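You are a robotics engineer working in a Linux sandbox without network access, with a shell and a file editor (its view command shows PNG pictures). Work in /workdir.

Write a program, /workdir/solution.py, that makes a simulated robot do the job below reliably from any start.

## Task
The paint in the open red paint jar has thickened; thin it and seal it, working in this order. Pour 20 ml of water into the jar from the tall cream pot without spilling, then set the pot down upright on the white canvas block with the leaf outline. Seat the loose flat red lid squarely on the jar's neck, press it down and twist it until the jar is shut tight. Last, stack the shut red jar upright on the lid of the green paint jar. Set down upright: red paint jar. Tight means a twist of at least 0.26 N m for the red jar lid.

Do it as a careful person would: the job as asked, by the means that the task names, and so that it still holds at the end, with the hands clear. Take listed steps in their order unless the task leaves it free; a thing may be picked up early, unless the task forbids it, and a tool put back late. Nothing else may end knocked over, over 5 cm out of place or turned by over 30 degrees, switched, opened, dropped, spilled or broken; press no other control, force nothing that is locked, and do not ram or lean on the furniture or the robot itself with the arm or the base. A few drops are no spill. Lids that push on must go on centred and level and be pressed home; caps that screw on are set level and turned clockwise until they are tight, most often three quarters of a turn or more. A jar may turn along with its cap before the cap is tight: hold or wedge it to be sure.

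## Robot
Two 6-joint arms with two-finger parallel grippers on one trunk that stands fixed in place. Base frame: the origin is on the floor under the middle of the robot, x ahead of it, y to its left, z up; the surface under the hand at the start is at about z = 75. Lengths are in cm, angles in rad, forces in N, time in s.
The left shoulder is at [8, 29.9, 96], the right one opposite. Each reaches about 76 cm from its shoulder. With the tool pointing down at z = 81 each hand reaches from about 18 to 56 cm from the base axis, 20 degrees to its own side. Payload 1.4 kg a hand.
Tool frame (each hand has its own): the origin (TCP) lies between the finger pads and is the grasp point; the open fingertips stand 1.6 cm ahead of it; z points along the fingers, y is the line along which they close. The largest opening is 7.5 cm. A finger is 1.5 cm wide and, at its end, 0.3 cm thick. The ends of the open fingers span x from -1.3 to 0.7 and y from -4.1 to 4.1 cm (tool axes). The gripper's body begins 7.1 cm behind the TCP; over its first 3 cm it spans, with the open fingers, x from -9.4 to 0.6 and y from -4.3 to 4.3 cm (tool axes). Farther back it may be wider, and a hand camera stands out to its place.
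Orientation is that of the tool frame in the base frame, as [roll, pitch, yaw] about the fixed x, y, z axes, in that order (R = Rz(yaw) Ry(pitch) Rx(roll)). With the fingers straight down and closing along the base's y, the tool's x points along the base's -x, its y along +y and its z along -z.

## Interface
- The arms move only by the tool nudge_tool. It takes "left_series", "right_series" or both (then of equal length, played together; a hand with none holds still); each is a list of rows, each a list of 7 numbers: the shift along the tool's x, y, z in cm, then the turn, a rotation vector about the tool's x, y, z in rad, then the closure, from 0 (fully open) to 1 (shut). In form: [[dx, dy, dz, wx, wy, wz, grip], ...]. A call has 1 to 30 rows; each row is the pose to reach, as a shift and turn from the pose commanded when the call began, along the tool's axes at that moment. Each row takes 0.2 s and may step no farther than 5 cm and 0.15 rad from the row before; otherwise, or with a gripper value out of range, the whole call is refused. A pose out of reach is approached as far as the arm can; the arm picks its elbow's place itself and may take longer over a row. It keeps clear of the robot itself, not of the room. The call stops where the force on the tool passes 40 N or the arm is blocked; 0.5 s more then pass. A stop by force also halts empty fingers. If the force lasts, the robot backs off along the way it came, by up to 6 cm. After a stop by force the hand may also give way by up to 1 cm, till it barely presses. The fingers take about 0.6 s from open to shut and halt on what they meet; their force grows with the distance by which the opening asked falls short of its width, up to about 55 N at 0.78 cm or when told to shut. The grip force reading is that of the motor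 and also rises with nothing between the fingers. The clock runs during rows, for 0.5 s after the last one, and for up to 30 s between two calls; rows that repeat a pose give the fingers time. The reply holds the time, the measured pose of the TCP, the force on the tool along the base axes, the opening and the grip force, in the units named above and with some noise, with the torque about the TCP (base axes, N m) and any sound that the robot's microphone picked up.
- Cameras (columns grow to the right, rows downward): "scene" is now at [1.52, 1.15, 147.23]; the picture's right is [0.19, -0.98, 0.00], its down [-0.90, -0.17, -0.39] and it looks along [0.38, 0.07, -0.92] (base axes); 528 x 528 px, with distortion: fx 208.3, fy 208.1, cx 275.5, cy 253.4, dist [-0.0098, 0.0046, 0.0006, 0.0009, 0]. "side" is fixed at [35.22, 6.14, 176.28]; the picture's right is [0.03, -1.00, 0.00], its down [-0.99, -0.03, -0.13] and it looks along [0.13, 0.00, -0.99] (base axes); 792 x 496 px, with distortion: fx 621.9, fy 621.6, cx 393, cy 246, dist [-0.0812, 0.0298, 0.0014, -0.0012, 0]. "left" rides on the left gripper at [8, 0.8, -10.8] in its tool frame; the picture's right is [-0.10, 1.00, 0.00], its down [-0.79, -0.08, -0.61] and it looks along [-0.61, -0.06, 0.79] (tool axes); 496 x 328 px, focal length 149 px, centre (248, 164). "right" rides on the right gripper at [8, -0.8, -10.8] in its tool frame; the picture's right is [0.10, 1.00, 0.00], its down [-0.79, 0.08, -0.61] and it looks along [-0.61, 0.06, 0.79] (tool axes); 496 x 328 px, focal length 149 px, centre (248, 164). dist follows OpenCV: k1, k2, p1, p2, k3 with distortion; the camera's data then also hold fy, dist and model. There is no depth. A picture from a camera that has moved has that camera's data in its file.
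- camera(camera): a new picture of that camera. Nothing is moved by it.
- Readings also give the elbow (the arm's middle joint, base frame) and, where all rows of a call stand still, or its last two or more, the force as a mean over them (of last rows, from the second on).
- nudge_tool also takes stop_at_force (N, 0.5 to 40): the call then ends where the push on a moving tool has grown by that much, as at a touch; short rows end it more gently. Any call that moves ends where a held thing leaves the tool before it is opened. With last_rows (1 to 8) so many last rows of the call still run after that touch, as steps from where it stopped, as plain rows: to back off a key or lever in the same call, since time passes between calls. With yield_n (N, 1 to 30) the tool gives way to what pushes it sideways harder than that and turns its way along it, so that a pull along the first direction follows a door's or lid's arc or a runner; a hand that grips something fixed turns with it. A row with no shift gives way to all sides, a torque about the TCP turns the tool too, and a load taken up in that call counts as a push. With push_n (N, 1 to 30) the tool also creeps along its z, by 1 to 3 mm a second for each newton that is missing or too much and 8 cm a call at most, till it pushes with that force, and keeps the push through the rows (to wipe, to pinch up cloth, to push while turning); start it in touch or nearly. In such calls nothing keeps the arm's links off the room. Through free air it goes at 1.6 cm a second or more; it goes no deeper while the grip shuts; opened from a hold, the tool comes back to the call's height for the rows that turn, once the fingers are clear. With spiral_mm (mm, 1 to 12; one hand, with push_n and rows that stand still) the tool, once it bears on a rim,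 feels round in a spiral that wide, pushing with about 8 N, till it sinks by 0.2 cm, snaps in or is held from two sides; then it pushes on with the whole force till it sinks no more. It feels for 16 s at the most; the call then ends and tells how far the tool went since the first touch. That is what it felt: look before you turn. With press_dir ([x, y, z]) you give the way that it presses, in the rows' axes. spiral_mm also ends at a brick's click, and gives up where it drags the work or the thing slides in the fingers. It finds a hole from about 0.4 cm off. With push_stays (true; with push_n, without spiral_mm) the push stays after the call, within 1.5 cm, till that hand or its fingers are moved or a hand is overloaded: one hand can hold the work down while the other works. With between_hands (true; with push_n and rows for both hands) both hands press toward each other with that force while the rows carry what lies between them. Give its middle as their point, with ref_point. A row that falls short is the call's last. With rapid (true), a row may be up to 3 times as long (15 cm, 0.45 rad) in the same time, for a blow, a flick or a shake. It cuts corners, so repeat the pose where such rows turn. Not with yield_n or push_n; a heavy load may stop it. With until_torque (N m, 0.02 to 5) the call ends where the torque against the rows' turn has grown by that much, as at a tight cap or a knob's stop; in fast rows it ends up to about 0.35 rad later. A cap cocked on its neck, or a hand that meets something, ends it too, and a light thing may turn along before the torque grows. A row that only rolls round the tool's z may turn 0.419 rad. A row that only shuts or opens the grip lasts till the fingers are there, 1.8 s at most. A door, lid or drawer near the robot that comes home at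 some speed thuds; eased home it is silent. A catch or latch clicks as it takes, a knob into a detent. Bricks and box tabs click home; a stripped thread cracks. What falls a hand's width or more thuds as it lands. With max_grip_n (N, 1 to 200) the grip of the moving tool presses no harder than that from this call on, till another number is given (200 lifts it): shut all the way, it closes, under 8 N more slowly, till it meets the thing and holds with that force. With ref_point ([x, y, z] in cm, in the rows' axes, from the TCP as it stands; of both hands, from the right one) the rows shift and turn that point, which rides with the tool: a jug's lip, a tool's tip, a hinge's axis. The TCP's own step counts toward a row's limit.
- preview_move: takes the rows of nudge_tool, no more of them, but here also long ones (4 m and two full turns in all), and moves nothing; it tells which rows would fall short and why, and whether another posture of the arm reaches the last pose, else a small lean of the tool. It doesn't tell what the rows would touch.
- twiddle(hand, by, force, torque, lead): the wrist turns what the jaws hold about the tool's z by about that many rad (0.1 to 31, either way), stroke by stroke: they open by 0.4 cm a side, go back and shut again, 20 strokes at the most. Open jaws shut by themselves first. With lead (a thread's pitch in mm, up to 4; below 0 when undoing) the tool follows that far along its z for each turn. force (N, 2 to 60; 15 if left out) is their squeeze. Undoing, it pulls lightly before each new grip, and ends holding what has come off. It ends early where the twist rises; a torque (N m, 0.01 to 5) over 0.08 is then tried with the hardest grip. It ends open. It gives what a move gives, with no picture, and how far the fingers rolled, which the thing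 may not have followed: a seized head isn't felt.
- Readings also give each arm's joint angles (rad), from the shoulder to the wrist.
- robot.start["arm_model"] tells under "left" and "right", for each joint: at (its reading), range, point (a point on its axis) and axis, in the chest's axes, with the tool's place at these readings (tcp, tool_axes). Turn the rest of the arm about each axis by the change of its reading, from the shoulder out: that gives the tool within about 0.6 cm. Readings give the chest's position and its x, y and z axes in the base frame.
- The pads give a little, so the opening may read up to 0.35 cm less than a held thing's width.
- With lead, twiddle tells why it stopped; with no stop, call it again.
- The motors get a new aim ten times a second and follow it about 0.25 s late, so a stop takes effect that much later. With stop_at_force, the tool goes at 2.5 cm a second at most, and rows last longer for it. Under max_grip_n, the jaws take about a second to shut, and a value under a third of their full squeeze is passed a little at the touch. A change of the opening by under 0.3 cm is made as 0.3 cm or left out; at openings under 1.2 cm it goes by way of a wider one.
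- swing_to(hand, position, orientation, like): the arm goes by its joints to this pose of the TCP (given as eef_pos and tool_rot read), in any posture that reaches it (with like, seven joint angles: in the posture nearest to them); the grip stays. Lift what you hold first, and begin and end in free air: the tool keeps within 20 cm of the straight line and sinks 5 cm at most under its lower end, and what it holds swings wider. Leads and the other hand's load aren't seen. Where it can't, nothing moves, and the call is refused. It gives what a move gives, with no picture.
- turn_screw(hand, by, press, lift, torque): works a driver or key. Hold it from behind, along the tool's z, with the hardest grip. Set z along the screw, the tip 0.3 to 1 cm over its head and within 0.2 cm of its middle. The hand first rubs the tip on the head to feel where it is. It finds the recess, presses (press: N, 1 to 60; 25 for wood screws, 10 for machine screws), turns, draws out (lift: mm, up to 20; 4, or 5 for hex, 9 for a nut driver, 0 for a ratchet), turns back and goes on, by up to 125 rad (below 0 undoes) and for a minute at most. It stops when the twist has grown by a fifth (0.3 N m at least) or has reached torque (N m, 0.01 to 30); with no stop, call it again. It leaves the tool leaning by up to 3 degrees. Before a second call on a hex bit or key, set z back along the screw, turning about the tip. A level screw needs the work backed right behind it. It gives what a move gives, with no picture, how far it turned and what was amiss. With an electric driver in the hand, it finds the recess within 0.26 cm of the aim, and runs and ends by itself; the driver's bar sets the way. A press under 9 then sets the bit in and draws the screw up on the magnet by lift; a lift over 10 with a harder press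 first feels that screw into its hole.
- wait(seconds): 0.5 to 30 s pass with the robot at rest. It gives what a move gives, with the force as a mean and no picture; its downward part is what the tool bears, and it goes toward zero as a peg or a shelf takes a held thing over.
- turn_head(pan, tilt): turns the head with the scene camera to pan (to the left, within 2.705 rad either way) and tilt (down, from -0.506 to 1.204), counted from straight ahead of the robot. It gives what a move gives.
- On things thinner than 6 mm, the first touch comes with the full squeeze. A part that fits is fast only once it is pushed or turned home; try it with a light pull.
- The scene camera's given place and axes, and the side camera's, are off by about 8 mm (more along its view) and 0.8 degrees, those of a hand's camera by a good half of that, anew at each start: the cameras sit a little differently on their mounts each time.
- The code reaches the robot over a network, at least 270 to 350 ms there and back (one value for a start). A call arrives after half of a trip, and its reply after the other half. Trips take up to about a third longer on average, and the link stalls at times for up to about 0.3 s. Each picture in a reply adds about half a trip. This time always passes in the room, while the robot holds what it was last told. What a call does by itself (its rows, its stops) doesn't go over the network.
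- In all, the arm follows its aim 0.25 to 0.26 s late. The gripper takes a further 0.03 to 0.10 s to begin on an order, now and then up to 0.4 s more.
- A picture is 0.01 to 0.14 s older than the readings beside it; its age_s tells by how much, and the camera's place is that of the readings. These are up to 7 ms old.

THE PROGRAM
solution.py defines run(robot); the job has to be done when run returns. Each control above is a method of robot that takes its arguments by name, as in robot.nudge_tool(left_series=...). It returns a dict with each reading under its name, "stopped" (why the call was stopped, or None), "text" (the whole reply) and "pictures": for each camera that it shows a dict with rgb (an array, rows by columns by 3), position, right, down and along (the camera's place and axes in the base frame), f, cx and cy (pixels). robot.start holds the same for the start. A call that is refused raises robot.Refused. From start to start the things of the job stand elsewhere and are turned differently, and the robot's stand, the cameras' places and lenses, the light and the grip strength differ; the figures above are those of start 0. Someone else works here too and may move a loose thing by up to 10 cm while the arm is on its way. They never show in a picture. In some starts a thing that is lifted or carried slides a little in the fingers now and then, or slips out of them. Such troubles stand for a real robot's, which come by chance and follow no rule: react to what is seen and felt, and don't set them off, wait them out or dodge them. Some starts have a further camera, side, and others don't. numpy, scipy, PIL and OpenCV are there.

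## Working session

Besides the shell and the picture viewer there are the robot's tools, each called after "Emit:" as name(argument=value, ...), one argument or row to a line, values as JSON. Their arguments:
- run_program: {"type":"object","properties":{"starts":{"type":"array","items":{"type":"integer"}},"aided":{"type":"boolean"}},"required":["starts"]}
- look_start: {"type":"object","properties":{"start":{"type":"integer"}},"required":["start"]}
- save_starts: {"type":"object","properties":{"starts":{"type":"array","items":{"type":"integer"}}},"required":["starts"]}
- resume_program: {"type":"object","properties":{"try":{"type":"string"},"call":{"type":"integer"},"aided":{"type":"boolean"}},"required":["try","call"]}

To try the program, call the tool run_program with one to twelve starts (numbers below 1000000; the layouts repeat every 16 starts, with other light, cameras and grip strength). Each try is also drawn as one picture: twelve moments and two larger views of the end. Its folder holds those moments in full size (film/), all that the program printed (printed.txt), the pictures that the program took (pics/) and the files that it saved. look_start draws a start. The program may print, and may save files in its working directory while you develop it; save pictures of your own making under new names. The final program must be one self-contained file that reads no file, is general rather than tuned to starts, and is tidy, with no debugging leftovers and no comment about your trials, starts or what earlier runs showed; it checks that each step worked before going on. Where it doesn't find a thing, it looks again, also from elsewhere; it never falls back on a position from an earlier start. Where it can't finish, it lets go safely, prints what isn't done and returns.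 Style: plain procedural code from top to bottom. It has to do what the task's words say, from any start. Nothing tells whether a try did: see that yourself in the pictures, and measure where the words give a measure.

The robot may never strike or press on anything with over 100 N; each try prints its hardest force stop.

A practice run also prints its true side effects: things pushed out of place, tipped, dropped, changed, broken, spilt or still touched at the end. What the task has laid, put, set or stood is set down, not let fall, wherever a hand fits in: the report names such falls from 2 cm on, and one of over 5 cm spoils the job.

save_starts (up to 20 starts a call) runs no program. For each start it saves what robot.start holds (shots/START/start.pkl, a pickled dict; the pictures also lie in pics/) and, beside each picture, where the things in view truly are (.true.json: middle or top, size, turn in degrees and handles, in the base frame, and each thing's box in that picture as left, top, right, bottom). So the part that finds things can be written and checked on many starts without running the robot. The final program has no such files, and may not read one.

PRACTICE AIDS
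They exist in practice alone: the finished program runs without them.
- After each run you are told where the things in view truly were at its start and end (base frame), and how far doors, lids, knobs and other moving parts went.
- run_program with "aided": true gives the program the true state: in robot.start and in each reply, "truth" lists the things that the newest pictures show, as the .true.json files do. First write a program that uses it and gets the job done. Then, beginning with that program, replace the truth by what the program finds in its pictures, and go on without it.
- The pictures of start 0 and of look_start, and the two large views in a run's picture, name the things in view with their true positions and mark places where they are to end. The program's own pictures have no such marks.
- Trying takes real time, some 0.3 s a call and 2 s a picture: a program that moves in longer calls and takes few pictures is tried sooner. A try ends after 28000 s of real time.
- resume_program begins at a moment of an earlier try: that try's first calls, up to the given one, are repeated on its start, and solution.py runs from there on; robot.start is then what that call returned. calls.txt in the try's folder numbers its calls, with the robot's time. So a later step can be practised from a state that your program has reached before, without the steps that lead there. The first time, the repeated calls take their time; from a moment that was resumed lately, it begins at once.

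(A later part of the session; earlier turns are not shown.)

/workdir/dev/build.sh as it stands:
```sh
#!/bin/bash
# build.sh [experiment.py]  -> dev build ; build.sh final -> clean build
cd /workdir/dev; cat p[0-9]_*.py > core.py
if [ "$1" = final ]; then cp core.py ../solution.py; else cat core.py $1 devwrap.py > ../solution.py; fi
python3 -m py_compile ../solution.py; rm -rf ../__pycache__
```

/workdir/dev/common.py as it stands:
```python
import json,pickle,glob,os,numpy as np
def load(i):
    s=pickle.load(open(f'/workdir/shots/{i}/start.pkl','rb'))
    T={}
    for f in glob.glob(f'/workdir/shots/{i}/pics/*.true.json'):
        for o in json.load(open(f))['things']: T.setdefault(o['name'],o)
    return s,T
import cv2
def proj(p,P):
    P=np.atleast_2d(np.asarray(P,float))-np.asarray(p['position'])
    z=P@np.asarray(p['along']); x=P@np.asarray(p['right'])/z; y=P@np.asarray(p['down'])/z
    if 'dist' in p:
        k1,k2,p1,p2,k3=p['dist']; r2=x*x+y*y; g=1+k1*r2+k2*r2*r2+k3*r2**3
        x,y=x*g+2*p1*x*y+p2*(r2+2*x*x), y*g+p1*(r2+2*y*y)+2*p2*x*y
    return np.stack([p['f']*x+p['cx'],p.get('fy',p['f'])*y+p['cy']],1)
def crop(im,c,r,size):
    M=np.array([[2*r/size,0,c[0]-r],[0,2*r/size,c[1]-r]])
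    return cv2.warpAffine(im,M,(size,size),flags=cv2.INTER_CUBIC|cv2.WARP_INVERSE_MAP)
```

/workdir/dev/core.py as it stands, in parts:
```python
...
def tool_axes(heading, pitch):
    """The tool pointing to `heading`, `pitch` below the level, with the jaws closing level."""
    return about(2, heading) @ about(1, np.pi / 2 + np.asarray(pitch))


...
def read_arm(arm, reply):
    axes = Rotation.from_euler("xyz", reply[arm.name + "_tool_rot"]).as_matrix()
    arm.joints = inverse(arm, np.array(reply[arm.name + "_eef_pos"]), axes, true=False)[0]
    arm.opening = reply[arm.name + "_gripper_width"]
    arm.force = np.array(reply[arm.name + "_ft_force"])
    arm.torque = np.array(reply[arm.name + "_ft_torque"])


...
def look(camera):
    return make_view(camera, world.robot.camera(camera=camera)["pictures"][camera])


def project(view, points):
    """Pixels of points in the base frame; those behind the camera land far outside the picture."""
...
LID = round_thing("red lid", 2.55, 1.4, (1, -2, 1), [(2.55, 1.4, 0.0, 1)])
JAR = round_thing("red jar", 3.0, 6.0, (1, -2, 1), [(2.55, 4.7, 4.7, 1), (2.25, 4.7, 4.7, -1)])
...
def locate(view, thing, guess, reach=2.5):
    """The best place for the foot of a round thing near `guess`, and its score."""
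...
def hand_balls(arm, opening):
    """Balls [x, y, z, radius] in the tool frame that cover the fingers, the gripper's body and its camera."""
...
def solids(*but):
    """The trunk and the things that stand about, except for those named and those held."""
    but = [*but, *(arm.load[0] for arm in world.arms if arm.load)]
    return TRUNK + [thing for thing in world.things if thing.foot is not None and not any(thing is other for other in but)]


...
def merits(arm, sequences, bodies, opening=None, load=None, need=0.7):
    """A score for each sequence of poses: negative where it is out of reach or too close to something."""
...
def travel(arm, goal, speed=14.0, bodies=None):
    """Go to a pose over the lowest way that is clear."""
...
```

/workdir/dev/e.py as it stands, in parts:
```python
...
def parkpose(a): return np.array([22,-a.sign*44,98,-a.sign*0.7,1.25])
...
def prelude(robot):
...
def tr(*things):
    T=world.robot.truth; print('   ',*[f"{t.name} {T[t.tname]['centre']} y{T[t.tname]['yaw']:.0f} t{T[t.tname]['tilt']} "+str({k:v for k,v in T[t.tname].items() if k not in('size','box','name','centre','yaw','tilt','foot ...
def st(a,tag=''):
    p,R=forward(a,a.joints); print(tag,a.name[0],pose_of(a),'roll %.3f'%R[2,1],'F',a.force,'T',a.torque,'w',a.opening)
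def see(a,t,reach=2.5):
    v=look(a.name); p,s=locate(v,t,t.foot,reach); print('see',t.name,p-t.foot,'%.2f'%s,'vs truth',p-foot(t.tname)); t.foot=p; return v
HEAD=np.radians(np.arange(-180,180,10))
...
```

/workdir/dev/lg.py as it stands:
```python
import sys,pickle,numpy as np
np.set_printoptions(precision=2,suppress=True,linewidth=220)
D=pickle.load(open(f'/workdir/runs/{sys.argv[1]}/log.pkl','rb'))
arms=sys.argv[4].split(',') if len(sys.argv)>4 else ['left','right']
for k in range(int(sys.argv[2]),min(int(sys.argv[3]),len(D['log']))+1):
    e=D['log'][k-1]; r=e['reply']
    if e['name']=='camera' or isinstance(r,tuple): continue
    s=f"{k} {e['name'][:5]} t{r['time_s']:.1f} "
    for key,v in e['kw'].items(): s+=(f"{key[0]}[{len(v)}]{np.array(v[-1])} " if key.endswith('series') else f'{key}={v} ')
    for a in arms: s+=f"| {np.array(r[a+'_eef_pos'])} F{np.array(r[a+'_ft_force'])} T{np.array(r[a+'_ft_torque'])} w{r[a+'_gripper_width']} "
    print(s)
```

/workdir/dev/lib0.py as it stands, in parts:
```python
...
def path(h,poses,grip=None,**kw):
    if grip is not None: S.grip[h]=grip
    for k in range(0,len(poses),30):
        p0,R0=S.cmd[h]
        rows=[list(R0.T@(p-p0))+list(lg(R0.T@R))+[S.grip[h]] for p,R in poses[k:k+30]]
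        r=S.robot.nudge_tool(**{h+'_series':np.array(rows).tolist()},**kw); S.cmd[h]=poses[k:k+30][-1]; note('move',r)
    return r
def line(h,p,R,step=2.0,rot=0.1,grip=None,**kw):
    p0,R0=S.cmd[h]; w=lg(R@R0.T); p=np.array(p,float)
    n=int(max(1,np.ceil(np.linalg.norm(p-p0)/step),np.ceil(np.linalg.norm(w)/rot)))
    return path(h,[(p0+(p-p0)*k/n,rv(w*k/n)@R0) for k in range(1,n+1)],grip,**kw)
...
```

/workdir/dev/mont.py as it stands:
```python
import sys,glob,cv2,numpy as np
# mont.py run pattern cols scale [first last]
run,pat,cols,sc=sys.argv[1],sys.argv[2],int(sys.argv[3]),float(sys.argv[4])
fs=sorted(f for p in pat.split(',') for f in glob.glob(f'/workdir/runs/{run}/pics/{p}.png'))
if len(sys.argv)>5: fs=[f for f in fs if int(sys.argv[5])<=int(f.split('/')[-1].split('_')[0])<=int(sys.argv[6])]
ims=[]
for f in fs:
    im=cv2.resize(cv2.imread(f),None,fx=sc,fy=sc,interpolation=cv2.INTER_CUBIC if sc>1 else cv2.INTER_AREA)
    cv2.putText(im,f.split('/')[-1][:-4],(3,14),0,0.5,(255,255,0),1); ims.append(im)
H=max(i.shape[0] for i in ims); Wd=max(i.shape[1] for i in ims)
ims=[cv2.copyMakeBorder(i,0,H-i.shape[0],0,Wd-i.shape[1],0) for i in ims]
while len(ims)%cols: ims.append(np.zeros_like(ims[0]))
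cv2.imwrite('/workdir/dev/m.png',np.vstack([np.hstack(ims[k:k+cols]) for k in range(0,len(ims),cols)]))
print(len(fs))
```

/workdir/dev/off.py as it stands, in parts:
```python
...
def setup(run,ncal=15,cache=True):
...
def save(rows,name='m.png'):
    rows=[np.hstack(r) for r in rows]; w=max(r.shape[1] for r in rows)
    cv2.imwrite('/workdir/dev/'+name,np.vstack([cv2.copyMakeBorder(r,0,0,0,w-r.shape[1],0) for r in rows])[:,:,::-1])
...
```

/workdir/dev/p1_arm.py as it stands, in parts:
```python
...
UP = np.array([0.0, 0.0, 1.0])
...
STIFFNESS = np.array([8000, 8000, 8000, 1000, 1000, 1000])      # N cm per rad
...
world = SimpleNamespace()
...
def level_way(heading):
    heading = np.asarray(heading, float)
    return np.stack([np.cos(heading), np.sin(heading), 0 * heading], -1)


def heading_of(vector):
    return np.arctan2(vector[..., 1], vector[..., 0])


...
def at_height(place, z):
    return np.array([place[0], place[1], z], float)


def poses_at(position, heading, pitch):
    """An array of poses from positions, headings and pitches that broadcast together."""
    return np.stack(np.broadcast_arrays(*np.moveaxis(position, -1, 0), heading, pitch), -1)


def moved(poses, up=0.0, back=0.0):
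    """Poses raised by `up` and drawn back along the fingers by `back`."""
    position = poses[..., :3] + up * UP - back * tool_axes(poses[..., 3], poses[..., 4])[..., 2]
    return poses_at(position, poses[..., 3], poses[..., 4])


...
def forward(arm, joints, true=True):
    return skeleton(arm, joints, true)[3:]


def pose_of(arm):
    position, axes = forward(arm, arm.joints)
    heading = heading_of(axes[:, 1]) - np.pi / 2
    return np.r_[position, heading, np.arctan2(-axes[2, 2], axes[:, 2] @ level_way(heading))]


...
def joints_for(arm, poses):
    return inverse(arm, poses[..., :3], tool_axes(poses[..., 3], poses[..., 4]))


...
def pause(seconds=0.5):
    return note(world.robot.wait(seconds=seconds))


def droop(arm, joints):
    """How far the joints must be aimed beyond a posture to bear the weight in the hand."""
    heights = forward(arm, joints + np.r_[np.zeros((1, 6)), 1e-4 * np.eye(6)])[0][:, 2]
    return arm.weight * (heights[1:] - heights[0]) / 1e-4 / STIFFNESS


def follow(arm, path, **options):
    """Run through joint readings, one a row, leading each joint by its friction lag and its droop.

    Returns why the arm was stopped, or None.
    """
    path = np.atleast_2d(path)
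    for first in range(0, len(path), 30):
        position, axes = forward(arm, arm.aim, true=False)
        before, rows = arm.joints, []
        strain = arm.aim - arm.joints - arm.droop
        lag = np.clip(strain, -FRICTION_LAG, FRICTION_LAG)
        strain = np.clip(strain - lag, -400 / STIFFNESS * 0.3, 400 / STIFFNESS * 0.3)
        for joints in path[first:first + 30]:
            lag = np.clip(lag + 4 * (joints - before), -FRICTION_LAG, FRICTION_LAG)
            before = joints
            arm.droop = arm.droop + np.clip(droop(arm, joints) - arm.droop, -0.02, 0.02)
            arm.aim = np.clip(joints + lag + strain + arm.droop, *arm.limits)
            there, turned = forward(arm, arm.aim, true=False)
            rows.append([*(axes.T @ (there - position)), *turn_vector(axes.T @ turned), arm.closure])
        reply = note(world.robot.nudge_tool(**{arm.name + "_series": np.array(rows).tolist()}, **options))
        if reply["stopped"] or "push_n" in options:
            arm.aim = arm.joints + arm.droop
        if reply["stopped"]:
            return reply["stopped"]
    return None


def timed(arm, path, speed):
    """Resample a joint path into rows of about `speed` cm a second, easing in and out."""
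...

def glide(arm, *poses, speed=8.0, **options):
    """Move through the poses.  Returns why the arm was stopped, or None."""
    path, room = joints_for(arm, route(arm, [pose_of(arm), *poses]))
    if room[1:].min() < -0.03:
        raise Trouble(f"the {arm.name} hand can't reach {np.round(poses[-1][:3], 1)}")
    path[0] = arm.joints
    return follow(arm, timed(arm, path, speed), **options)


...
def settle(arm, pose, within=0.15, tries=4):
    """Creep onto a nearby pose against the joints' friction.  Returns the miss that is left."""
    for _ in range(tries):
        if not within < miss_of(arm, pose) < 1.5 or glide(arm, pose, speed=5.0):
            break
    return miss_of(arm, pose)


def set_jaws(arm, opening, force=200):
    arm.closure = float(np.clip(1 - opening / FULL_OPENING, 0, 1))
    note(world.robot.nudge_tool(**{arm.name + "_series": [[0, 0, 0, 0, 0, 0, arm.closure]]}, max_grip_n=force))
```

```bash
cd /workdir/dev
python3 - <<'E'
s=open('p1_arm.py').read()
s=s.replace('''def follow(arm, path, **options):
    """Run through joint readings, one a row, leading each joint by its friction lag and its droop.

    Returns why the arm was stopped, or None.
    """''','''def follow(arm, path, slack=False):
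    """Run through joint readings, one a row, leading each joint by its friction lag and its droop.

    What else strains the joints is made up for too, unless `slack`.  Returns why the arm was stopped, or None.
    """''')
s=s.replace('''        strain = np.clip(strain - lag, -400 / STIFFNESS * 0.3, 400 / STIFFNESS * 0.3)
        for joints in path[first:first + 30]:
''','''        strain = np.clip(strain - lag, -120 / STIFFNESS, 120 / STIFFNESS)
        for joints in path[first:first + 30]:
            if slack:
                strain = strain - np.clip(strain, -0.01, 0.01)
''')
s=s.replace('''np.array(rows).tolist()}, **options))
        if reply["stopped"] or "push_n" in options:
            arm.aim = arm.joints + arm.droop
        if reply["stopped"]:
            return''','''np.array(rows).tolist()}))
        if reply["stopped"]:
            arm.aim = arm.joints + arm.droop
            return''')
s=s.replace('''def glide(arm, *poses, speed=8.0, **options):''','''def glide(arm, *poses, speed=8.0, slack=False):''')
s=s.replace('''timed(arm, path, speed), **options)''','''timed(arm, path, speed), slack)''')
s=s.replace('''def set_jaws(''','''def bear(arm, weight, slack=True):
    """Make the hand, where it is, bear a weight in N; with a negative one it presses down."""
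    arm.weight = weight
    return follow(arm, [arm.joints] * (3 + int(abs(droop(arm, arm.joints) - arm.droop).max() / 0.02)), slack)


def set_jaws(''')
open('p1_arm.py','w').write(s)
E
cat > e8.py <<'E'
REPLAY=('008_start13',48)
def experiment(robot):
    prelude(robot); print('END PRELUDE')
    a=world.left; b=world.right
    G=poses_at(LID.foot+1.95*UP,HEAD,np.pi/2); m=merits(a,np.stack([moved(G,6),G],1),solids(LID),6.5)
    g=G[m.argmax()]; travel(a,moved(g,6)); pause(); see(a,LID); g[:3]=LID.foot+1.95*UP
    set_jaws(a,6.5)
    glide(a,moved(g,3),g,speed=5); settle(a,g)
    set_jaws(a,0); st(a,'grip')
    glide(a,moved(g,8))
    g=poses_at(JAR.foot+13*UP,heading_of(JAR.foot-a.base)+1.8,np.pi/2); g[:3]+=3*level_way(g[3]); glide(a,g); pause(); v=see(a,JAR)
    p,R=forward(a,v.joints); f,s=locate(v,LID,p-1.9*UP,1.0); off=R.T@(f-p); print('in hand',off,s)
    g=poses_at(JAR.foot+(6.5+1.9)*UP-at_height(f-p,0),g[3],np.pi/2)
    glide(a,g); print(settle(a,g,.08)); st(a,'over'); look('left'); tr(LID,JAR)
    glide(a,moved(g,-1.2),speed=2); st(a,'down'); look('left'); tr(LID,JAR)
    bear(a,-8); st(a,'pushed'); look('left'); tr(LID,JAR)
    g[2]=pose_of(a)[2]; h0=g[3]; g[3]-=3.6; glide(a,g,speed=20,slack=True); st(a,'tw'); look('left'); tr(LID,JAR)
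    bear(a,0); set_jaws(a,6.6); st(a,'open'); g[3]+=2.4; g[2]=pose_of(a)[2]; glide(a,g,speed=20); settle(a,g); st(a,'back'); set_jaws(a,0); bear(a,-6); st(a,'regrip'); look('left'); tr(LID,JAR)
    for k in range(3):
        g[3]-=.7; glide(a,g,speed=16,slack=True); st(a,'tw'); look('left'); tr(LID,JAR)
    bear(a,0); g=pose_of(a); g[4]=np.pi/2; a.weight=1.5; glide(a,moved(g,4),speed=4); st(a,'lift'); look('left'); tr(LID,JAR)
    F=np.array([39,3,84.]); h=heading_of(F-b.base)-.3
    k=poses_at(F+1.7*UP,h,.27); JAR.foot=LID.foot=None
    travel(b,moved(k,back=9)); 
    g=poses_at(F+6.6*UP,h+.3,np.pi/2); glide(a,moved(g,1),g); settle(a,g); st(a,'meet'); print(a.aim-a.joints,a.droop); look('left'); tr(LID,JAR)
    look('right'); look('scene')
    glide(b,moved(k,back=4.5),speed=5); settle(b,moved(k,back=4.5)); look('right'); glide(b,k,speed=4); print(settle(b,k)); st(b,'at jar'); look('right'); look('left'); look('scene'); tr(LID,JAR)
    set_jaws(b,0); st(b,'grip'); st(a); look('right'); tr(LID,JAR); print('HELD')
    q=joints_for(a,g)[0]
    for n in range(5):
        g[3]-=.1; glide(a,g,speed=4,slack=True); pause(); st(a,'tw'); st(b); print((a.aim-a.joints)[5]*10); look('left'); tr(LID,JAR)
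        if abs(a.torque[2])>.7: break
E
cat x0.py e8.py > e.py; ./build.sh e.py
```

```text
(no output)
```

Emit:
resume_program(
  try="008_start13",
  call=48,
  aided=true,
)

```text
start 13: the program ran to its end; ended at 229 s after 79 calls; force stops 0; side effects: jar red is still touched; jar red/cap is still touched; picture: runs/023_start13/film.png
truly, at the start (base frame, cm): brush pot middle [40.4, -11.2, 80.0], turned -41.0 degrees; red paint jar middle [37.1, 8.5, 78.0], turned -173.0 degrees; leaf canvas block middle [34.2, -31.2, 75.8], turned 76.0 degrees; green paint jar middle [58.0, -9.3, 78.0], turned -45.0 degrees; red jar lid middle [37.0, -1.3, 75.7], turned 180.0 degrees; green jar lid middle [58.0, -9.3, 80.6], turned -45.0 degrees
truly, at the end (base frame, cm): brush pot middle [40.4, -11.2, 80.0], turned -41.0 degrees; red paint jar middle [39.6, 3.7, 87.1], turned -92.0 degrees; leaf canvas block middle [34.2, -31.2, 75.8], turned 76.0 degrees; green paint jar middle [58.0, -9.3, 78.0], turned -45.0 degrees; red jar lid middle [39.6, 3.7, 89.7], turned 43.0 degrees; green jar lid middle [58.0, -9.3, 80.6], turned -45.0 degrees; yellow jar lid middle [68.0, -10.5, 80.6], turned -36.0 degrees; yellow paint jar middle [68.0, -10.5, 78.0], turned -36.0 degrees; juice cup middle [68.6, -21.0, 79.9], turned 180.0 degrees
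5  0.03] w 4.93
#90     red lid [37.8, 8.6, 84.7] y-100 t2  red jar [37.9, 8.6, 82.0] y102 t2 
#95 meet l [38.99  3.07 90.69  0.79  1.57] roll -0.000 F [-5.   2.9 -2. ] T [-0.01 -0.02 -0.01] w 4.93
#95 [ 0.    0.02 -0.03  0.02 -0.03  0.01] [ 0.   -0.01 -0.    0.   -0.01  0.  ]
#96     red lid [39.3, 4.1, 89.7] y68 t0  red jar [39.4, 4.1, 87.0] y-90 t0 
#107 0.30979997333857073
#107 at jar r [38.84  3.26 85.7   0.49  0.27] roll 0.004 F [-1.7 -3.5  0.5] T [ 0.08 -0.1   0.06] w 7.51
#110     red lid [39.4, 4.0, 89.7] y68 t0  red jar [39.4, 4.0, 87.0] y-90 t0 
#111 grip r [38.91  3.18 85.55  0.49  0.27] roll 0.002 F [-0.9 -0.4 -0.3] T [ 0.01 -0.06  0.  ] w 5.89
#111  l [39.03  3.06 90.7   0.79  1.56] roll -0.000 F [-3.6  2.  -2.1] T [-0.05  0.    0.03] w 4.93
#112     red lid [39.4, 4.0, 89.7] y68 t0  red jar [39.4, 4.1, 87.0] y-90 t0 
#112 HELD
#114 tw l [39.07  2.96 90.68  0.71  1.56] roll 0.000 F [-4.2  2.4 -0.9] T [0.02 0.2  0.26] w 4.93
#114  r [38.96  3.12 85.54  0.48  0.27] roll 0.002 F [ 0.3 -0.3 -0.9] T [-0.03  0.1   0.02] w 5.89
#114 -0.301602263353804
#115     red lid [39.4, 4.0, 89.7] y64 t0  red jar [39.4, 4.0, 87.0] y-90 t0 
#117 tw l [39.12  2.89 90.7   0.63  1.57] roll -0.003 F [-2.   0.5  0.7] T [0.17 0.28 0.42] w 4.93
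#117  r [39.03  3.02 85.54  0.47  0.27] roll 0.001 F [-0.6 -1.4  0.6] T [-0.07  0.03 -0.17] w 5.89
#117 -0.4720377593722125
#118     red lid [39.5, 3.9, 89.7] y59 t0  red jar [39.5, 3.9, 87.1] y-91 t0 
#120 tw l [39.19  2.81 90.7   0.55  1.57] roll -0.005 F [-2.2  0.2 -1.2] T [0.17 0.4  0.58] w 4.93
#120  r [39.09  2.91 85.56  0.47  0.27] roll -0.002 F [-0.6 -0.7  1.2] T [-0.1   0.03 -0.24] w 5.89
#120 -0.6340237967982176
#121     red lid [39.6, 3.8, 89.7] y54 t0  red jar [39.6, 3.8, 87.1] y-92 t0 
#122   [122] the right forearm leant on something, up to 4 N : 
#123 tw l [39.24  2.77 90.7   0.45  1.57] roll -0.009 F [-3.9  1.1 -1.3] T [0.14 0.39 0.6 ] w 4.93
#123  r [39.15  2.81 85.55  0.46  0.27] roll -0.004 F [-1.1 -0.8  1.5] T [-0.14  0.05 -0.31] w 5.89
#123 -0.6196138155414355
#124     red lid [39.6, 3.7, 89.7] y49 t0  red jar [39.6, 3.7, 87.1] y-92 t0 
#125   [125] the right forearm leant on something, up to 4 N : 
#126 tw l [39.25  2.85 90.7   0.34  1.57] roll -0.008 F [-3.6  3.  -1.9] T [0.   0.38 0.57] w 4.93
#126  r [39.17  2.8  85.56  0.46  0.27] roll -0.005 F [-1.3  0.2  0.3] T [-0.11 -0.14 -0.49] w 5.89
#126 -0.5728258225128013
#127     red lid [39.6, 3.7, 89.7] y43 t1  red jar [39.6, 3.7, 87.1] y-92 t0 
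#127 cpu 12
```

```bash
cd /workdir/dev; head -32 ../runs/023_start13/printed.txt | cut -c1-170; ls ../runs/023_start13/film ../runs/023_start13/pics | tail -32 | tr '\n' ' '; python3 mont.py 023_start13 '*' 3 0.9 96 110
```

```text
#48 calibration: 105 pairs of pictures agree within 0.50 px
#48 END PRELUDE
#51 see red lid [-0.1   0.04  0.  ] 0.77 vs truth [-0.22 -0.86  0.  ]
#56 grip l [36.7  -2.14 76.8   0.35  1.58] roll -0.002 F [ 2.2 -2.3 -0.8] T [ 0.01 -0.02 -0.01] w 4.9
#60 see red jar [0.1 0.1 0. ] 0.29 vs truth [-0.02 -0.8   0.  ]
#60 in hand [ 0.01 -0.06  1.9 ] 0.746955048446662
#65 0.053191822185344545
#65 over l [36.99  7.77 83.38  1.17  1.57] roll -0.001 F [ 2.2 -0.5 -1.4] T [ 0.   -0.02 -0.03] w 4.9
#66     red lid [37.1, 8.5, 82.5] y-133 t1  red jar [37.1, 8.5, 78.0] y-173 t0 
#67 down l [37.04  7.93 81.83  1.18  1.57] roll 0.001 F [-1.6  0.5  2. ] T [ 0.    0.02 -0.03] w 4.9
#68     red lid [37.1, 8.5, 81.0] y-133 t1  red jar [37.1, 8.5, 78.0] y-173 t0 
#69 pushed l [37.08  8.07 81.72  1.18  1.56] roll 0.004 F [-4.3  1.   8.8] T [-0.14  0.03  0.  ] w 4.9
#70     red lid [37.1, 8.5, 81.0] y-133 t1  red jar [37.1, 8.5, 78.0] y-173 t0 
#71 tw l [36.88  7.76 81.62 -2.43  1.57] roll 0.004 F [ 0.8 -2.9  8.5] T [-0.02  0.09  0.1 ] w 4.9
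#72     red lid [37.0, 8.5, 80.7] y20 t0  red jar [37.0, 8.5, 78.0] y177 t0 
#74 open l [37.24  7.95 81.75 -2.44  1.58] roll 0.006 F [ 0.6 -0.7 -0.4] T [-0.01  0.07  0.03] w 6.61
#78 back l [37.06  7.73 81.68 -0.03  1.56] roll -0.005 F [ 4.7 -1.5 -0.7] T [0.03 0.06 0.05] w 6.61
#80 regrip l [37.07  7.87 81.63 -0.03  1.56] roll -0.001 F [ 3.  -1.5  5. ] T [0.03 0.08 0.05] w 4.93
#81     red lid [37.3, 8.5, 80.7] y21 t0  red jar [37.3, 8.5, 78.0] y177 t0 
#82 tw l [37.58  7.77 81.65 -0.72  1.57] roll 0.005 F [ 3.3 -1.9  8.2] T [-0.1   0.09  0.07] w 4.93
#83     red lid [37.9, 8.5, 80.7] y-18 t0  red jar [37.9, 8.5, 78.0] y144 t0 
#84 tw l [37.44  7.55 81.66 -1.43  1.55] roll 0.010 F [ 1.3 -1.7  6.1] T [-0.01  0.04  0.07] w 4.93
#85     red lid [37.6, 8.1, 80.7] y-59 t1  red jar [37.6, 8.1, 78.0] y125 t1 
#86 tw l [37.27  7.4  81.63 -2.13  1.56] roll 0.020 F [ 1.1 -1.6  7.2] T [-0.09  0.22  0.12] w 4.93
#87     red lid [37.2, 7.9, 80.7] y-99 t1  red jar [37.2, 7.8, 78.0] y103 t1 
#89 lift l [37.98  8.05 85.73 -2.14  1.59] roll 0.007 F [-0.5 -0.7 -4. ] T [-0.02 -0.05  0.03] w 4.93
#90     red lid [37.8, 8.6, 84.7] y-100 t2  red jar [37.9, 8.6, 82.0] y102 t2 
#95 meet l [38.99  3.07 90.69  0.79  1.57] roll -0.000 F [-5.   2.9 -2. ] T [-0.01 -0.02 -0.01] w 4.93
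#95 [ 0.    0.02 -0.03  0.02 -0.03  0.01] [ 0.   -0.01 -0.    0.   -0.01  0.  ]
#96     red lid [39.3, 4.1, 89.7] y68 t0  red jar [39.4, 4.1, 87.0] y-90 t0 
#107 0.30979997333857073
#107 at jar r [38.84  3.26 85.7   0.49  0.27] roll 0.004 F [-1.7 -3.5  0.5] T [ 0.08 -0.1   0.06] w 7.51
108_left.json 108_left.png 110_left.json 110_left.png 114_left.json 114_left.png 121_left.json 121_left.png 122_right.json 122_right.png 123_scene.json 123_scene.png 127_right.json 127_right.png 134_right.json 134_right.png 135_left.json 135_left.png 136_scene.json 136_scene.png 138_right.json 138_right.png 141_left.json 141_left.png 144_left.json 144_left.png 148_left.json 148_left.png 151_left.json 151_left.png 154_left.json 154_left.png 4
```

View /workdir/dev/m.png

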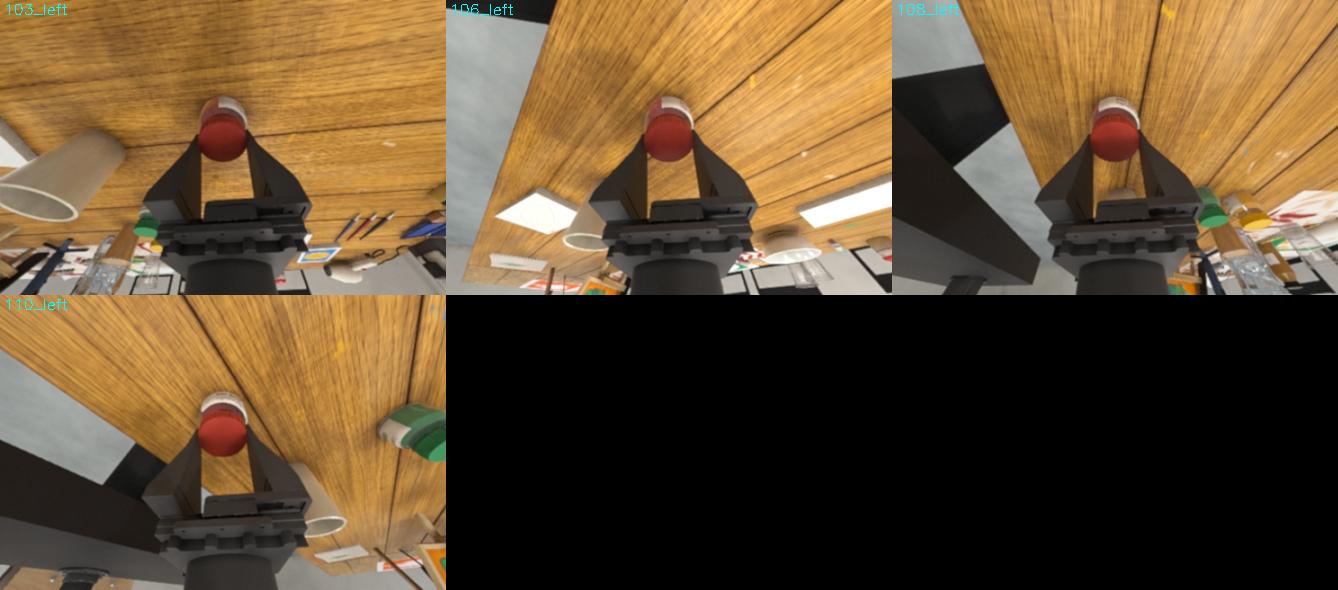

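```bash
cd /workdir/dev; python3 - <<'E'
import cv2,numpy as np
P='/workdir/runs/023_start13/pics/'
ims=[cv2.imread(P+n+'.png') for n in('122_right','134_right','135_left','154_left')]
sc=cv2.imread(P+'136_scene.png')[120:448,60:556-60]; sc=cv2.resize(cv2.imread(P+'136_scene.png')[170:334,120:368],(496,328),interpolation=cv2.INTER_CUBIC)
import glob
f=sorted(glob.glob('/workdir/runs/023_start13/film/*'));print(f[-3:]); e=cv2.imread(f[-1]); print(e.shape)
cv2.imwrite('m.png',np.vstack([np.hstack(ims[:2]+[sc]),np.hstack(ims[2:]+[cv2.resize(e,(496,328))])]))
E
```

```text
['/workdir/runs/023_start13/film/09_204s.png', '/workdir/runs/023_start13/film/10_219s.png', '/workdir/runs/023_start13/film/11_229s.png']
(400, 640, 3)
```

View /workdir/dev/m.png

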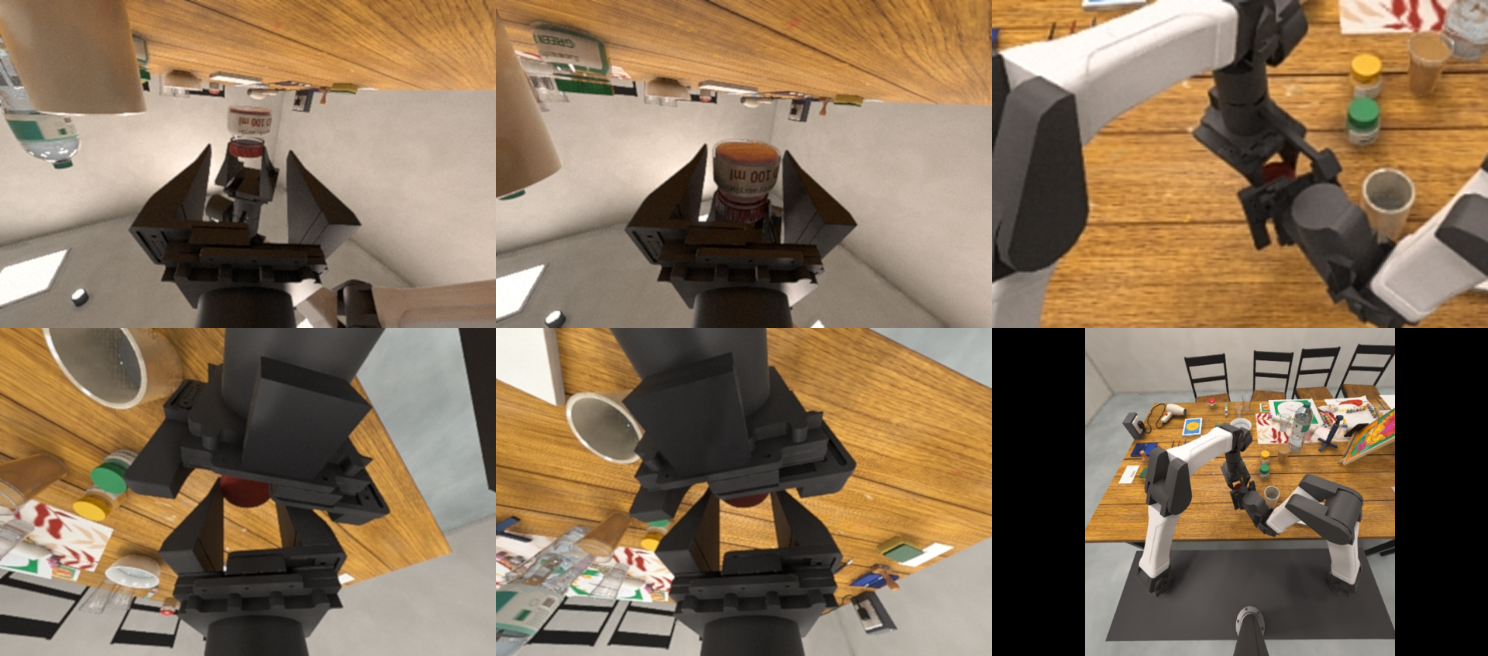

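```bash
cd /workdir/dev; python3 - <<'E'
s=open('e8.py').read()
s=s.replace("REPLAY=('008_start13',48)","REPLAY=('023_start13',98)")
i=s.index("    glide(b,moved(k,back=4.5),speed=5)")
s=s[:i]+'''    k[4]=.1; k[2]-=.2; g[3]+=.5; glide(a,g); settle(a,g); glide(b,moved(k,back=9))
    glide(b,moved(k,back=4.5),speed=5); glide(b,k,speed=4); print(settle(b,k)); set_jaws(b,0); st(b,'grip'); st(a); q0=b.joints; T=robot.truth
    for n in range(14):
        g[3]-=.08; glide(a,g,speed=4,slack=True); pause(); look('left')
        print('%.2f'%(pose_of(a)[3]-pose_of(b)[3]),a.torque[2],b.torque[2],'j7 %.2f j6 %.2f'%((a.aim-a.joints)[5]*10,(b.joints-q0)[4]*10),(T['red jar lid']['yaw']-T['red paint jar']['yaw'])%360,T['red jar lid']['centre'][2]-T['red paint jar']['centre'][2])
        if abs(a.torque[2])>1.3: break
'''
open('e9.py','w').write(s)
E
cat x0.py e9.py > e.py; ./build.sh e.py
```

```text
(no output)
```

Emit:
resume_program(
  try="023_start13",
  call=98,
  aided=true,
)

```text
start 13: the program crashed; ended at 210 s after 4 calls; force stops 0; side effects: jar red/cap is still touched; picture: runs/024_start13/film.png
truly, at the start (base frame, cm): brush pot middle [40.4, -11.2, 80.0], turned -41.0 degrees; red paint jar middle [37.1, 8.5, 78.0], turned -173.0 degrees; leaf canvas block middle [34.2, -31.2, 75.8], turned 76.0 degrees; green paint jar middle [58.0, -9.3, 78.0], turned -45.0 degrees; red jar lid middle [37.0, -1.3, 75.7], turned 180.0 degrees; green jar lid middle [58.0, -9.3, 80.6], turned -45.0 degrees
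truly, at the end (base frame, cm): brush pot middle [40.4, -11.2, 80.0], turned -41.0 degrees; red paint jar middle [39.3, 4.0, 87.0], turned -62.0 degrees; leaf canvas block middle [34.2, -31.2, 75.8], turned 76.0 degrees; green paint jar middle [58.0, -9.3, 78.0], turned -45.0 degrees; red jar lid middle [39.3, 4.0, 89.7], turned 96.0 degrees; green jar lid middle [58.0, -9.3, 80.6], turned -45.0 degrees; yellow jar lid middle [68.0, -10.5, 80.6], turned -36.0 degrees; yellow paint jar middle [68.0, -10.5, 78.0], turned -36.0 degrees; juice cup middle [68.6, -21.0, 79.9], turned 180.0 degrees
#102 cpu 11
Traceback (most recent call last):
  File "solution.py", line 724, in run
    try: _main(rec)
         ~~~~~^^^^^
  File "solution.py", line 681, in experiment
    k[4]=.1; k[2]-=.2; g[3]+=.5; glide(a,g); settle(a,g); glide(b,moved(k,back=9))
                                                          ~~~~~^^^^^^^^^^^^^^^^^^^
  File "solution.py", line 241, in glide
    raise Trouble(f"the {arm.name} hand can't reach {np.round(poses[-1][:3], 1)}")
<run_path>.Trouble: the right hand can't reach [31.1 -1.2 86.4]
```

```bash
cd /workdir/dev; sed -i 's/k\[4\]=.1; k\[2\]-=.2; g\[3\]+=.5; glide(a,g); settle(a,g); glide(b,moved(k,back=9))/k[4]=.1; k[2]-=.2; g[3]+=.5; k[:2]+=(1,6); g[:2]+=(1,6); glide(a,g); settle(a,g); print(joints_for(b,np.stack([moved(k,back=5),k]))[1])/; s/glide(b,moved(k,back=4.5),speed=5); glide(b,k,speed=4)/glide(b,moved(k,back=5),speed=5); glide(b,k,speed=4)/' e9.py; cat x0.py e9.py > e.py; ./build.sh e.py
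```

```text
(no output)
```

Emit:
resume_program(
  try="023_start13",
  call=98,
  aided=true,
)

```text
start 13: the program ran to its end; ended at 259 s after 39 calls; force stops 0; side effects: jar red is still touched; jar red/cap is still touched; picture: runs/025_start13/film.png
truly, at the start (base frame, cm): brush pot middle [40.4, -11.2, 80.0], turned -41.0 degrees; red paint jar middle [37.1, 8.5, 78.0], turned -173.0 degrees; leaf canvas block middle [34.2, -31.2, 75.8], turned 76.0 degrees; green paint jar middle [58.0, -9.3, 78.0], turned -45.0 degrees; red jar lid middle [37.0, -1.3, 75.7], turned 180.0 degrees; green jar lid middle [58.0, -9.3, 80.6], turned -45.0 degrees
truly, at the end (base frame, cm): brush pot middle [40.4, -11.2, 80.0], turned -41.0 degrees; red paint jar middle [40.6, 9.0, 87.1], turned -66.0 degrees; leaf canvas block middle [34.2, -31.2, 75.8], turned 76.0 degrees; green paint jar middle [58.0, -9.3, 78.0], turned -45.0 degrees; red jar lid middle [40.6, 9.1, 89.7], turned 64.0 degrees; green jar lid middle [58.0, -9.3, 80.6], turned -45.0 degrees; yellow jar lid middle [68.0, -10.5, 80.6], turned -36.0 degrees; yellow paint jar middle [68.0, -10.5, 78.0], turned -36.0 degrees; juice cup middle [68.6, -21.0, 79.9], turned 180.0 degrees
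#103 [0.1 0.2]
#109 0.35872390065612786
#110 grip r [39.86  9.29 85.79  0.49  0.09] roll 0.005 F [-0.2 -1.   0.3] T [0.01 0.13 0.09] w 5.8
#110  l [39.92  8.98 90.36  1.29  1.57] roll 0.002 F [-0.3 -1.2 -0.7] T [-0.11 -0.11 -0.04] w 4.93
#113 0.73 0.15 -0.06 j7 -0.09 j6 0.04 154.0 2.5999999999999943
#116 0.66 0.26 -0.12 j7 -0.22 j6 0.06 150.0 2.6999999999999886
#119 0.59 0.34 -0.18 j7 -0.25 j6 0.09 146.0 2.5999999999999943
#122 0.52 0.4 -0.25 j7 -0.32 j6 0.12 143.0 2.5999999999999943
#125 0.45 0.47 -0.35 j7 -0.39 j6 0.18 139.0 2.700000000000003
#128 0.39 0.54 -0.36 j7 -0.52 j6 0.25 135.0 2.700000000000003
#131 0.31 0.53 -0.42 j7 -0.55 j6 0.28 132.0 2.700000000000003
#134 0.29 0.99 -0.78 j7 -0.97 j6 0.42 130.0 2.700000000000003
#137 0.27 1.32 -1.11 j7 -1.42 j6 0.62 130.0 2.6000000000000085
#137 cpu 12
```

```bash
cd /workdir/dev
cat > e10.py <<'E'
REPLAY=('008_start13',48)
def experiment(robot):
    prelude(robot); a=world.left; b=world.right
    k=np.array([46,-14,95,0.0,.5]); travel(b,k); settle(b,k)
    C=k[:3]+tool_axes(0,.5)@[-2,0,-11]
    for side,rise,d,pitch,ask in((-1.5,0,26,.65,0),(-1.3,0.05,22,.65,.3),(-1.0,.5,26,1.1,0)):
        R=tool_axes(side+ask,pitch); cam=C-d*(np.cos(rise)*level_way(side)-np.sin(rise)*UP); p=poses_at(cam-R@a.mount[0],side+ask,pitch); print(joints_for(a,p)[1])
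        try: travel(a,p); pause(); look('left')
        except Trouble as e: print(e)
    travel(a,parkpose(a))
    k=np.array([58,-28,86,0.2,.2]); travel(b,k); settle(b,k)
    for n in range(9):
        k[2]-=.5; glide(b,k,speed=2,slack=True); pause(); st(b)
        if b.force[2]>6: break
E
cat x0.py e10.py > e.py; ./build.sh e.py
```

```text
(no output)
```

Emit:
resume_program(
  try="008_start13",
  call=48,
  aided=true,
)

```text
start 13: the program ran to its end; ended at 157 s after 31 calls; force stops 0; side effects: none; picture: runs/026_start13/film.png
truly, at the start (base frame, cm): brush pot middle [40.4, -11.2, 80.0], turned -41.0 degrees; red paint jar middle [37.1, 8.5, 78.0], turned -173.0 degrees; leaf canvas block middle [34.2, -31.2, 75.8], turned 76.0 degrees; green paint jar middle [58.0, -9.3, 78.0], turned -45.0 degrees; red jar lid middle [37.0, -1.3, 75.7], turned 180.0 degrees; green jar lid middle [58.0, -9.3, 80.6], turned -45.0 degrees
truly, at the end (base frame, cm): brush pot middle [40.4, -11.2, 80.0], turned -41.0 degrees; red paint jar middle [37.1, 8.5, 78.0], turned -173.0 degrees; leaf canvas block middle [34.2, -31.2, 75.8], turned 76.0 degrees; green paint jar middle [58.0, -9.3, 78.0], turned -45.0 degrees; juice cup middle [68.6, -21.0, 79.9], turned 180.0 degrees; green jar lid middle [58.0, -9.3, 80.6], turned -45.0 degrees; yellow jar lid middle [68.0, -10.5, 80.6], turned -36.0 degrees; yellow paint jar middle [68.0, -10.5, 78.0], turned -36.0 degrees; water bottle middle [78.2, -30.6, 89.4], turned 158.0 degrees; green bottle cap middle [78.2, -30.6, 103.3], turned 158.0 degrees; bottle side tripod leg middle [77.2, -48.8, 76.3], turned to -0.0 degrees (shut 0.0, open 72.0); pink rinse cup middle [86.9,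 -41.1, 80.0], turned 180.0 degrees; stick camera middle [80.1, -52.1, 83.7], turned 158.0 degrees; red jar lid middle [37.0, -1.3, 75.7], turned 180.0 degrees; camera swivel middle [80.1, -52.0, 92.4], turned to -0.0 degrees (shut -90.0, open 90.0); front tripod leg middle [83.7, -50.1, 76.2], turned to -0.0 degrees (shut 0.0, open 72.0)
truly, parts that move: bottle side tripod leg turns from 0 (shut) to 72 (open) degrees: -0 at the start, -0 to -0 on the way, -0 at the end; camera swivel turns from -90 (shut) to 90 (open) degrees: -0 at the start, -0 to -0 on the way, -0 at the end; camera head turns from -30 (shut) to 30 (open) degrees: -0 at the start, -0 to -0 on the way, -0 at the end; front tripod leg turns from 0 (shut) to 72 (open) degrees: -0 at the start, -0 to -0 on the way, -0 at the end
#48 calibration: 105 pairs of pictures agree within 0.50 px
#53 0.8889569907422167
#56 1.1379723006090918
#59 0.14378699455553945
#59 the left hand has no clear way to [ 30.8  -5.1 108.4]
#65  r [ 58.03 -28.01  85.58   0.2    0.19] roll 0.004 F [-1.  -0.6  2.7] T [-0.02  0.11  0.  ] w 7.51
#67  r [ 58.09 -27.89  85.25   0.2    0.18] roll 0.001 F [0.3 0.5 1. ] T [ 0.    0.01 -0.01] w 7.51
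#69  r [ 57.86 -27.9   84.29   0.2    0.2 ] roll 0.004 F [-1.5  0.3  1.6] T [ 0.03  0.03 -0.02] w 7.51
#71  r [ 57.71 -27.96  83.49   0.2    0.21] roll 0.007 F [-1.3  0.6  2.2] T [ 0.03  0.06 -0.02] w 7.51
#73  r [ 57.84 -27.95  83.32   0.2    0.2 ] roll 0.003 F [-2.4 -0.6  2.2] T [ 0.    0.01 -0.03] w 7.51
#75  r [ 57.76 -27.9   82.93   0.2    0.2 ] roll 0.005 F [-0.4  0.9  2.4] T [ 0.    0.   -0.05] w 7.51
#77  r [ 57.85 -27.99  82.75   0.2    0.19] roll 0.003 F [-3.6 -0.1  5.7] T [-0.1   0.51 -0.09] w 7.51
#79  r [ 57.89 -27.9   82.75   0.2    0.19] roll 0.003 F [-6.5 -0.8 10.1] T [-0.39  1.62 -0.09] w 7.51
#79 cpu 13
```

```bash
cd /workdir/dev; cat > t14.py <<'E'
from off import *
D,V,T=setup('026_start13')
b=world.right
vs=[v for v in V if v.call>48]
ims=[]
for v in vs:
    r=[e['reply'] for e in D['log'][:v.call] if e['name']!='camera'][-1]; read_arm(b,r); p,R=forward(b,b.joints)
    s=.035; z,x=np.meshgrid(np.arange(-26,3,s),np.arange(-14,13,s))
    P=p+np.stack([x,0*x,z],-1)@R.T
    im=cv2.remap(np.clip(255*(v.rgb/255)**.6,0,255).astype(np.uint8),project(v,P).astype(np.float32),None,cv2.INTER_CUBIC)
    for g in range(-26,3,2): cv2.line(im,(int((g+26)/s),0),(int((g+26)/s),12),(0,255,255)); cv2.putText(im,str(g),(int((g+26)/s)-8,24),0,.4,(0,0,255))
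    for g in range(-14,13,2): cv2.line(im,(0,int((g+14)/s)),(12,int((g+14)/s)),(0,255,255)); cv2.putText(im,str(g),(14,int((g+14)/s)+4),0,.4,(0,0,255))
    for x0,y0,z0,r0 in hand_balls(b,7.5): cv2.circle(im,(int((z0+26)/s),int((x0+14)/s)),int(r0/s),(0,255,0),1)
    print(R.T@(v.position-p)); ims.append(im)
save([ims])
E
python3 t14.py
```

```text
calibration: 105 pairs of pictures agree within 0.50 px
[ -0.82  26.36 -12.36]
[ -0.18  20.83 -16.43]
```

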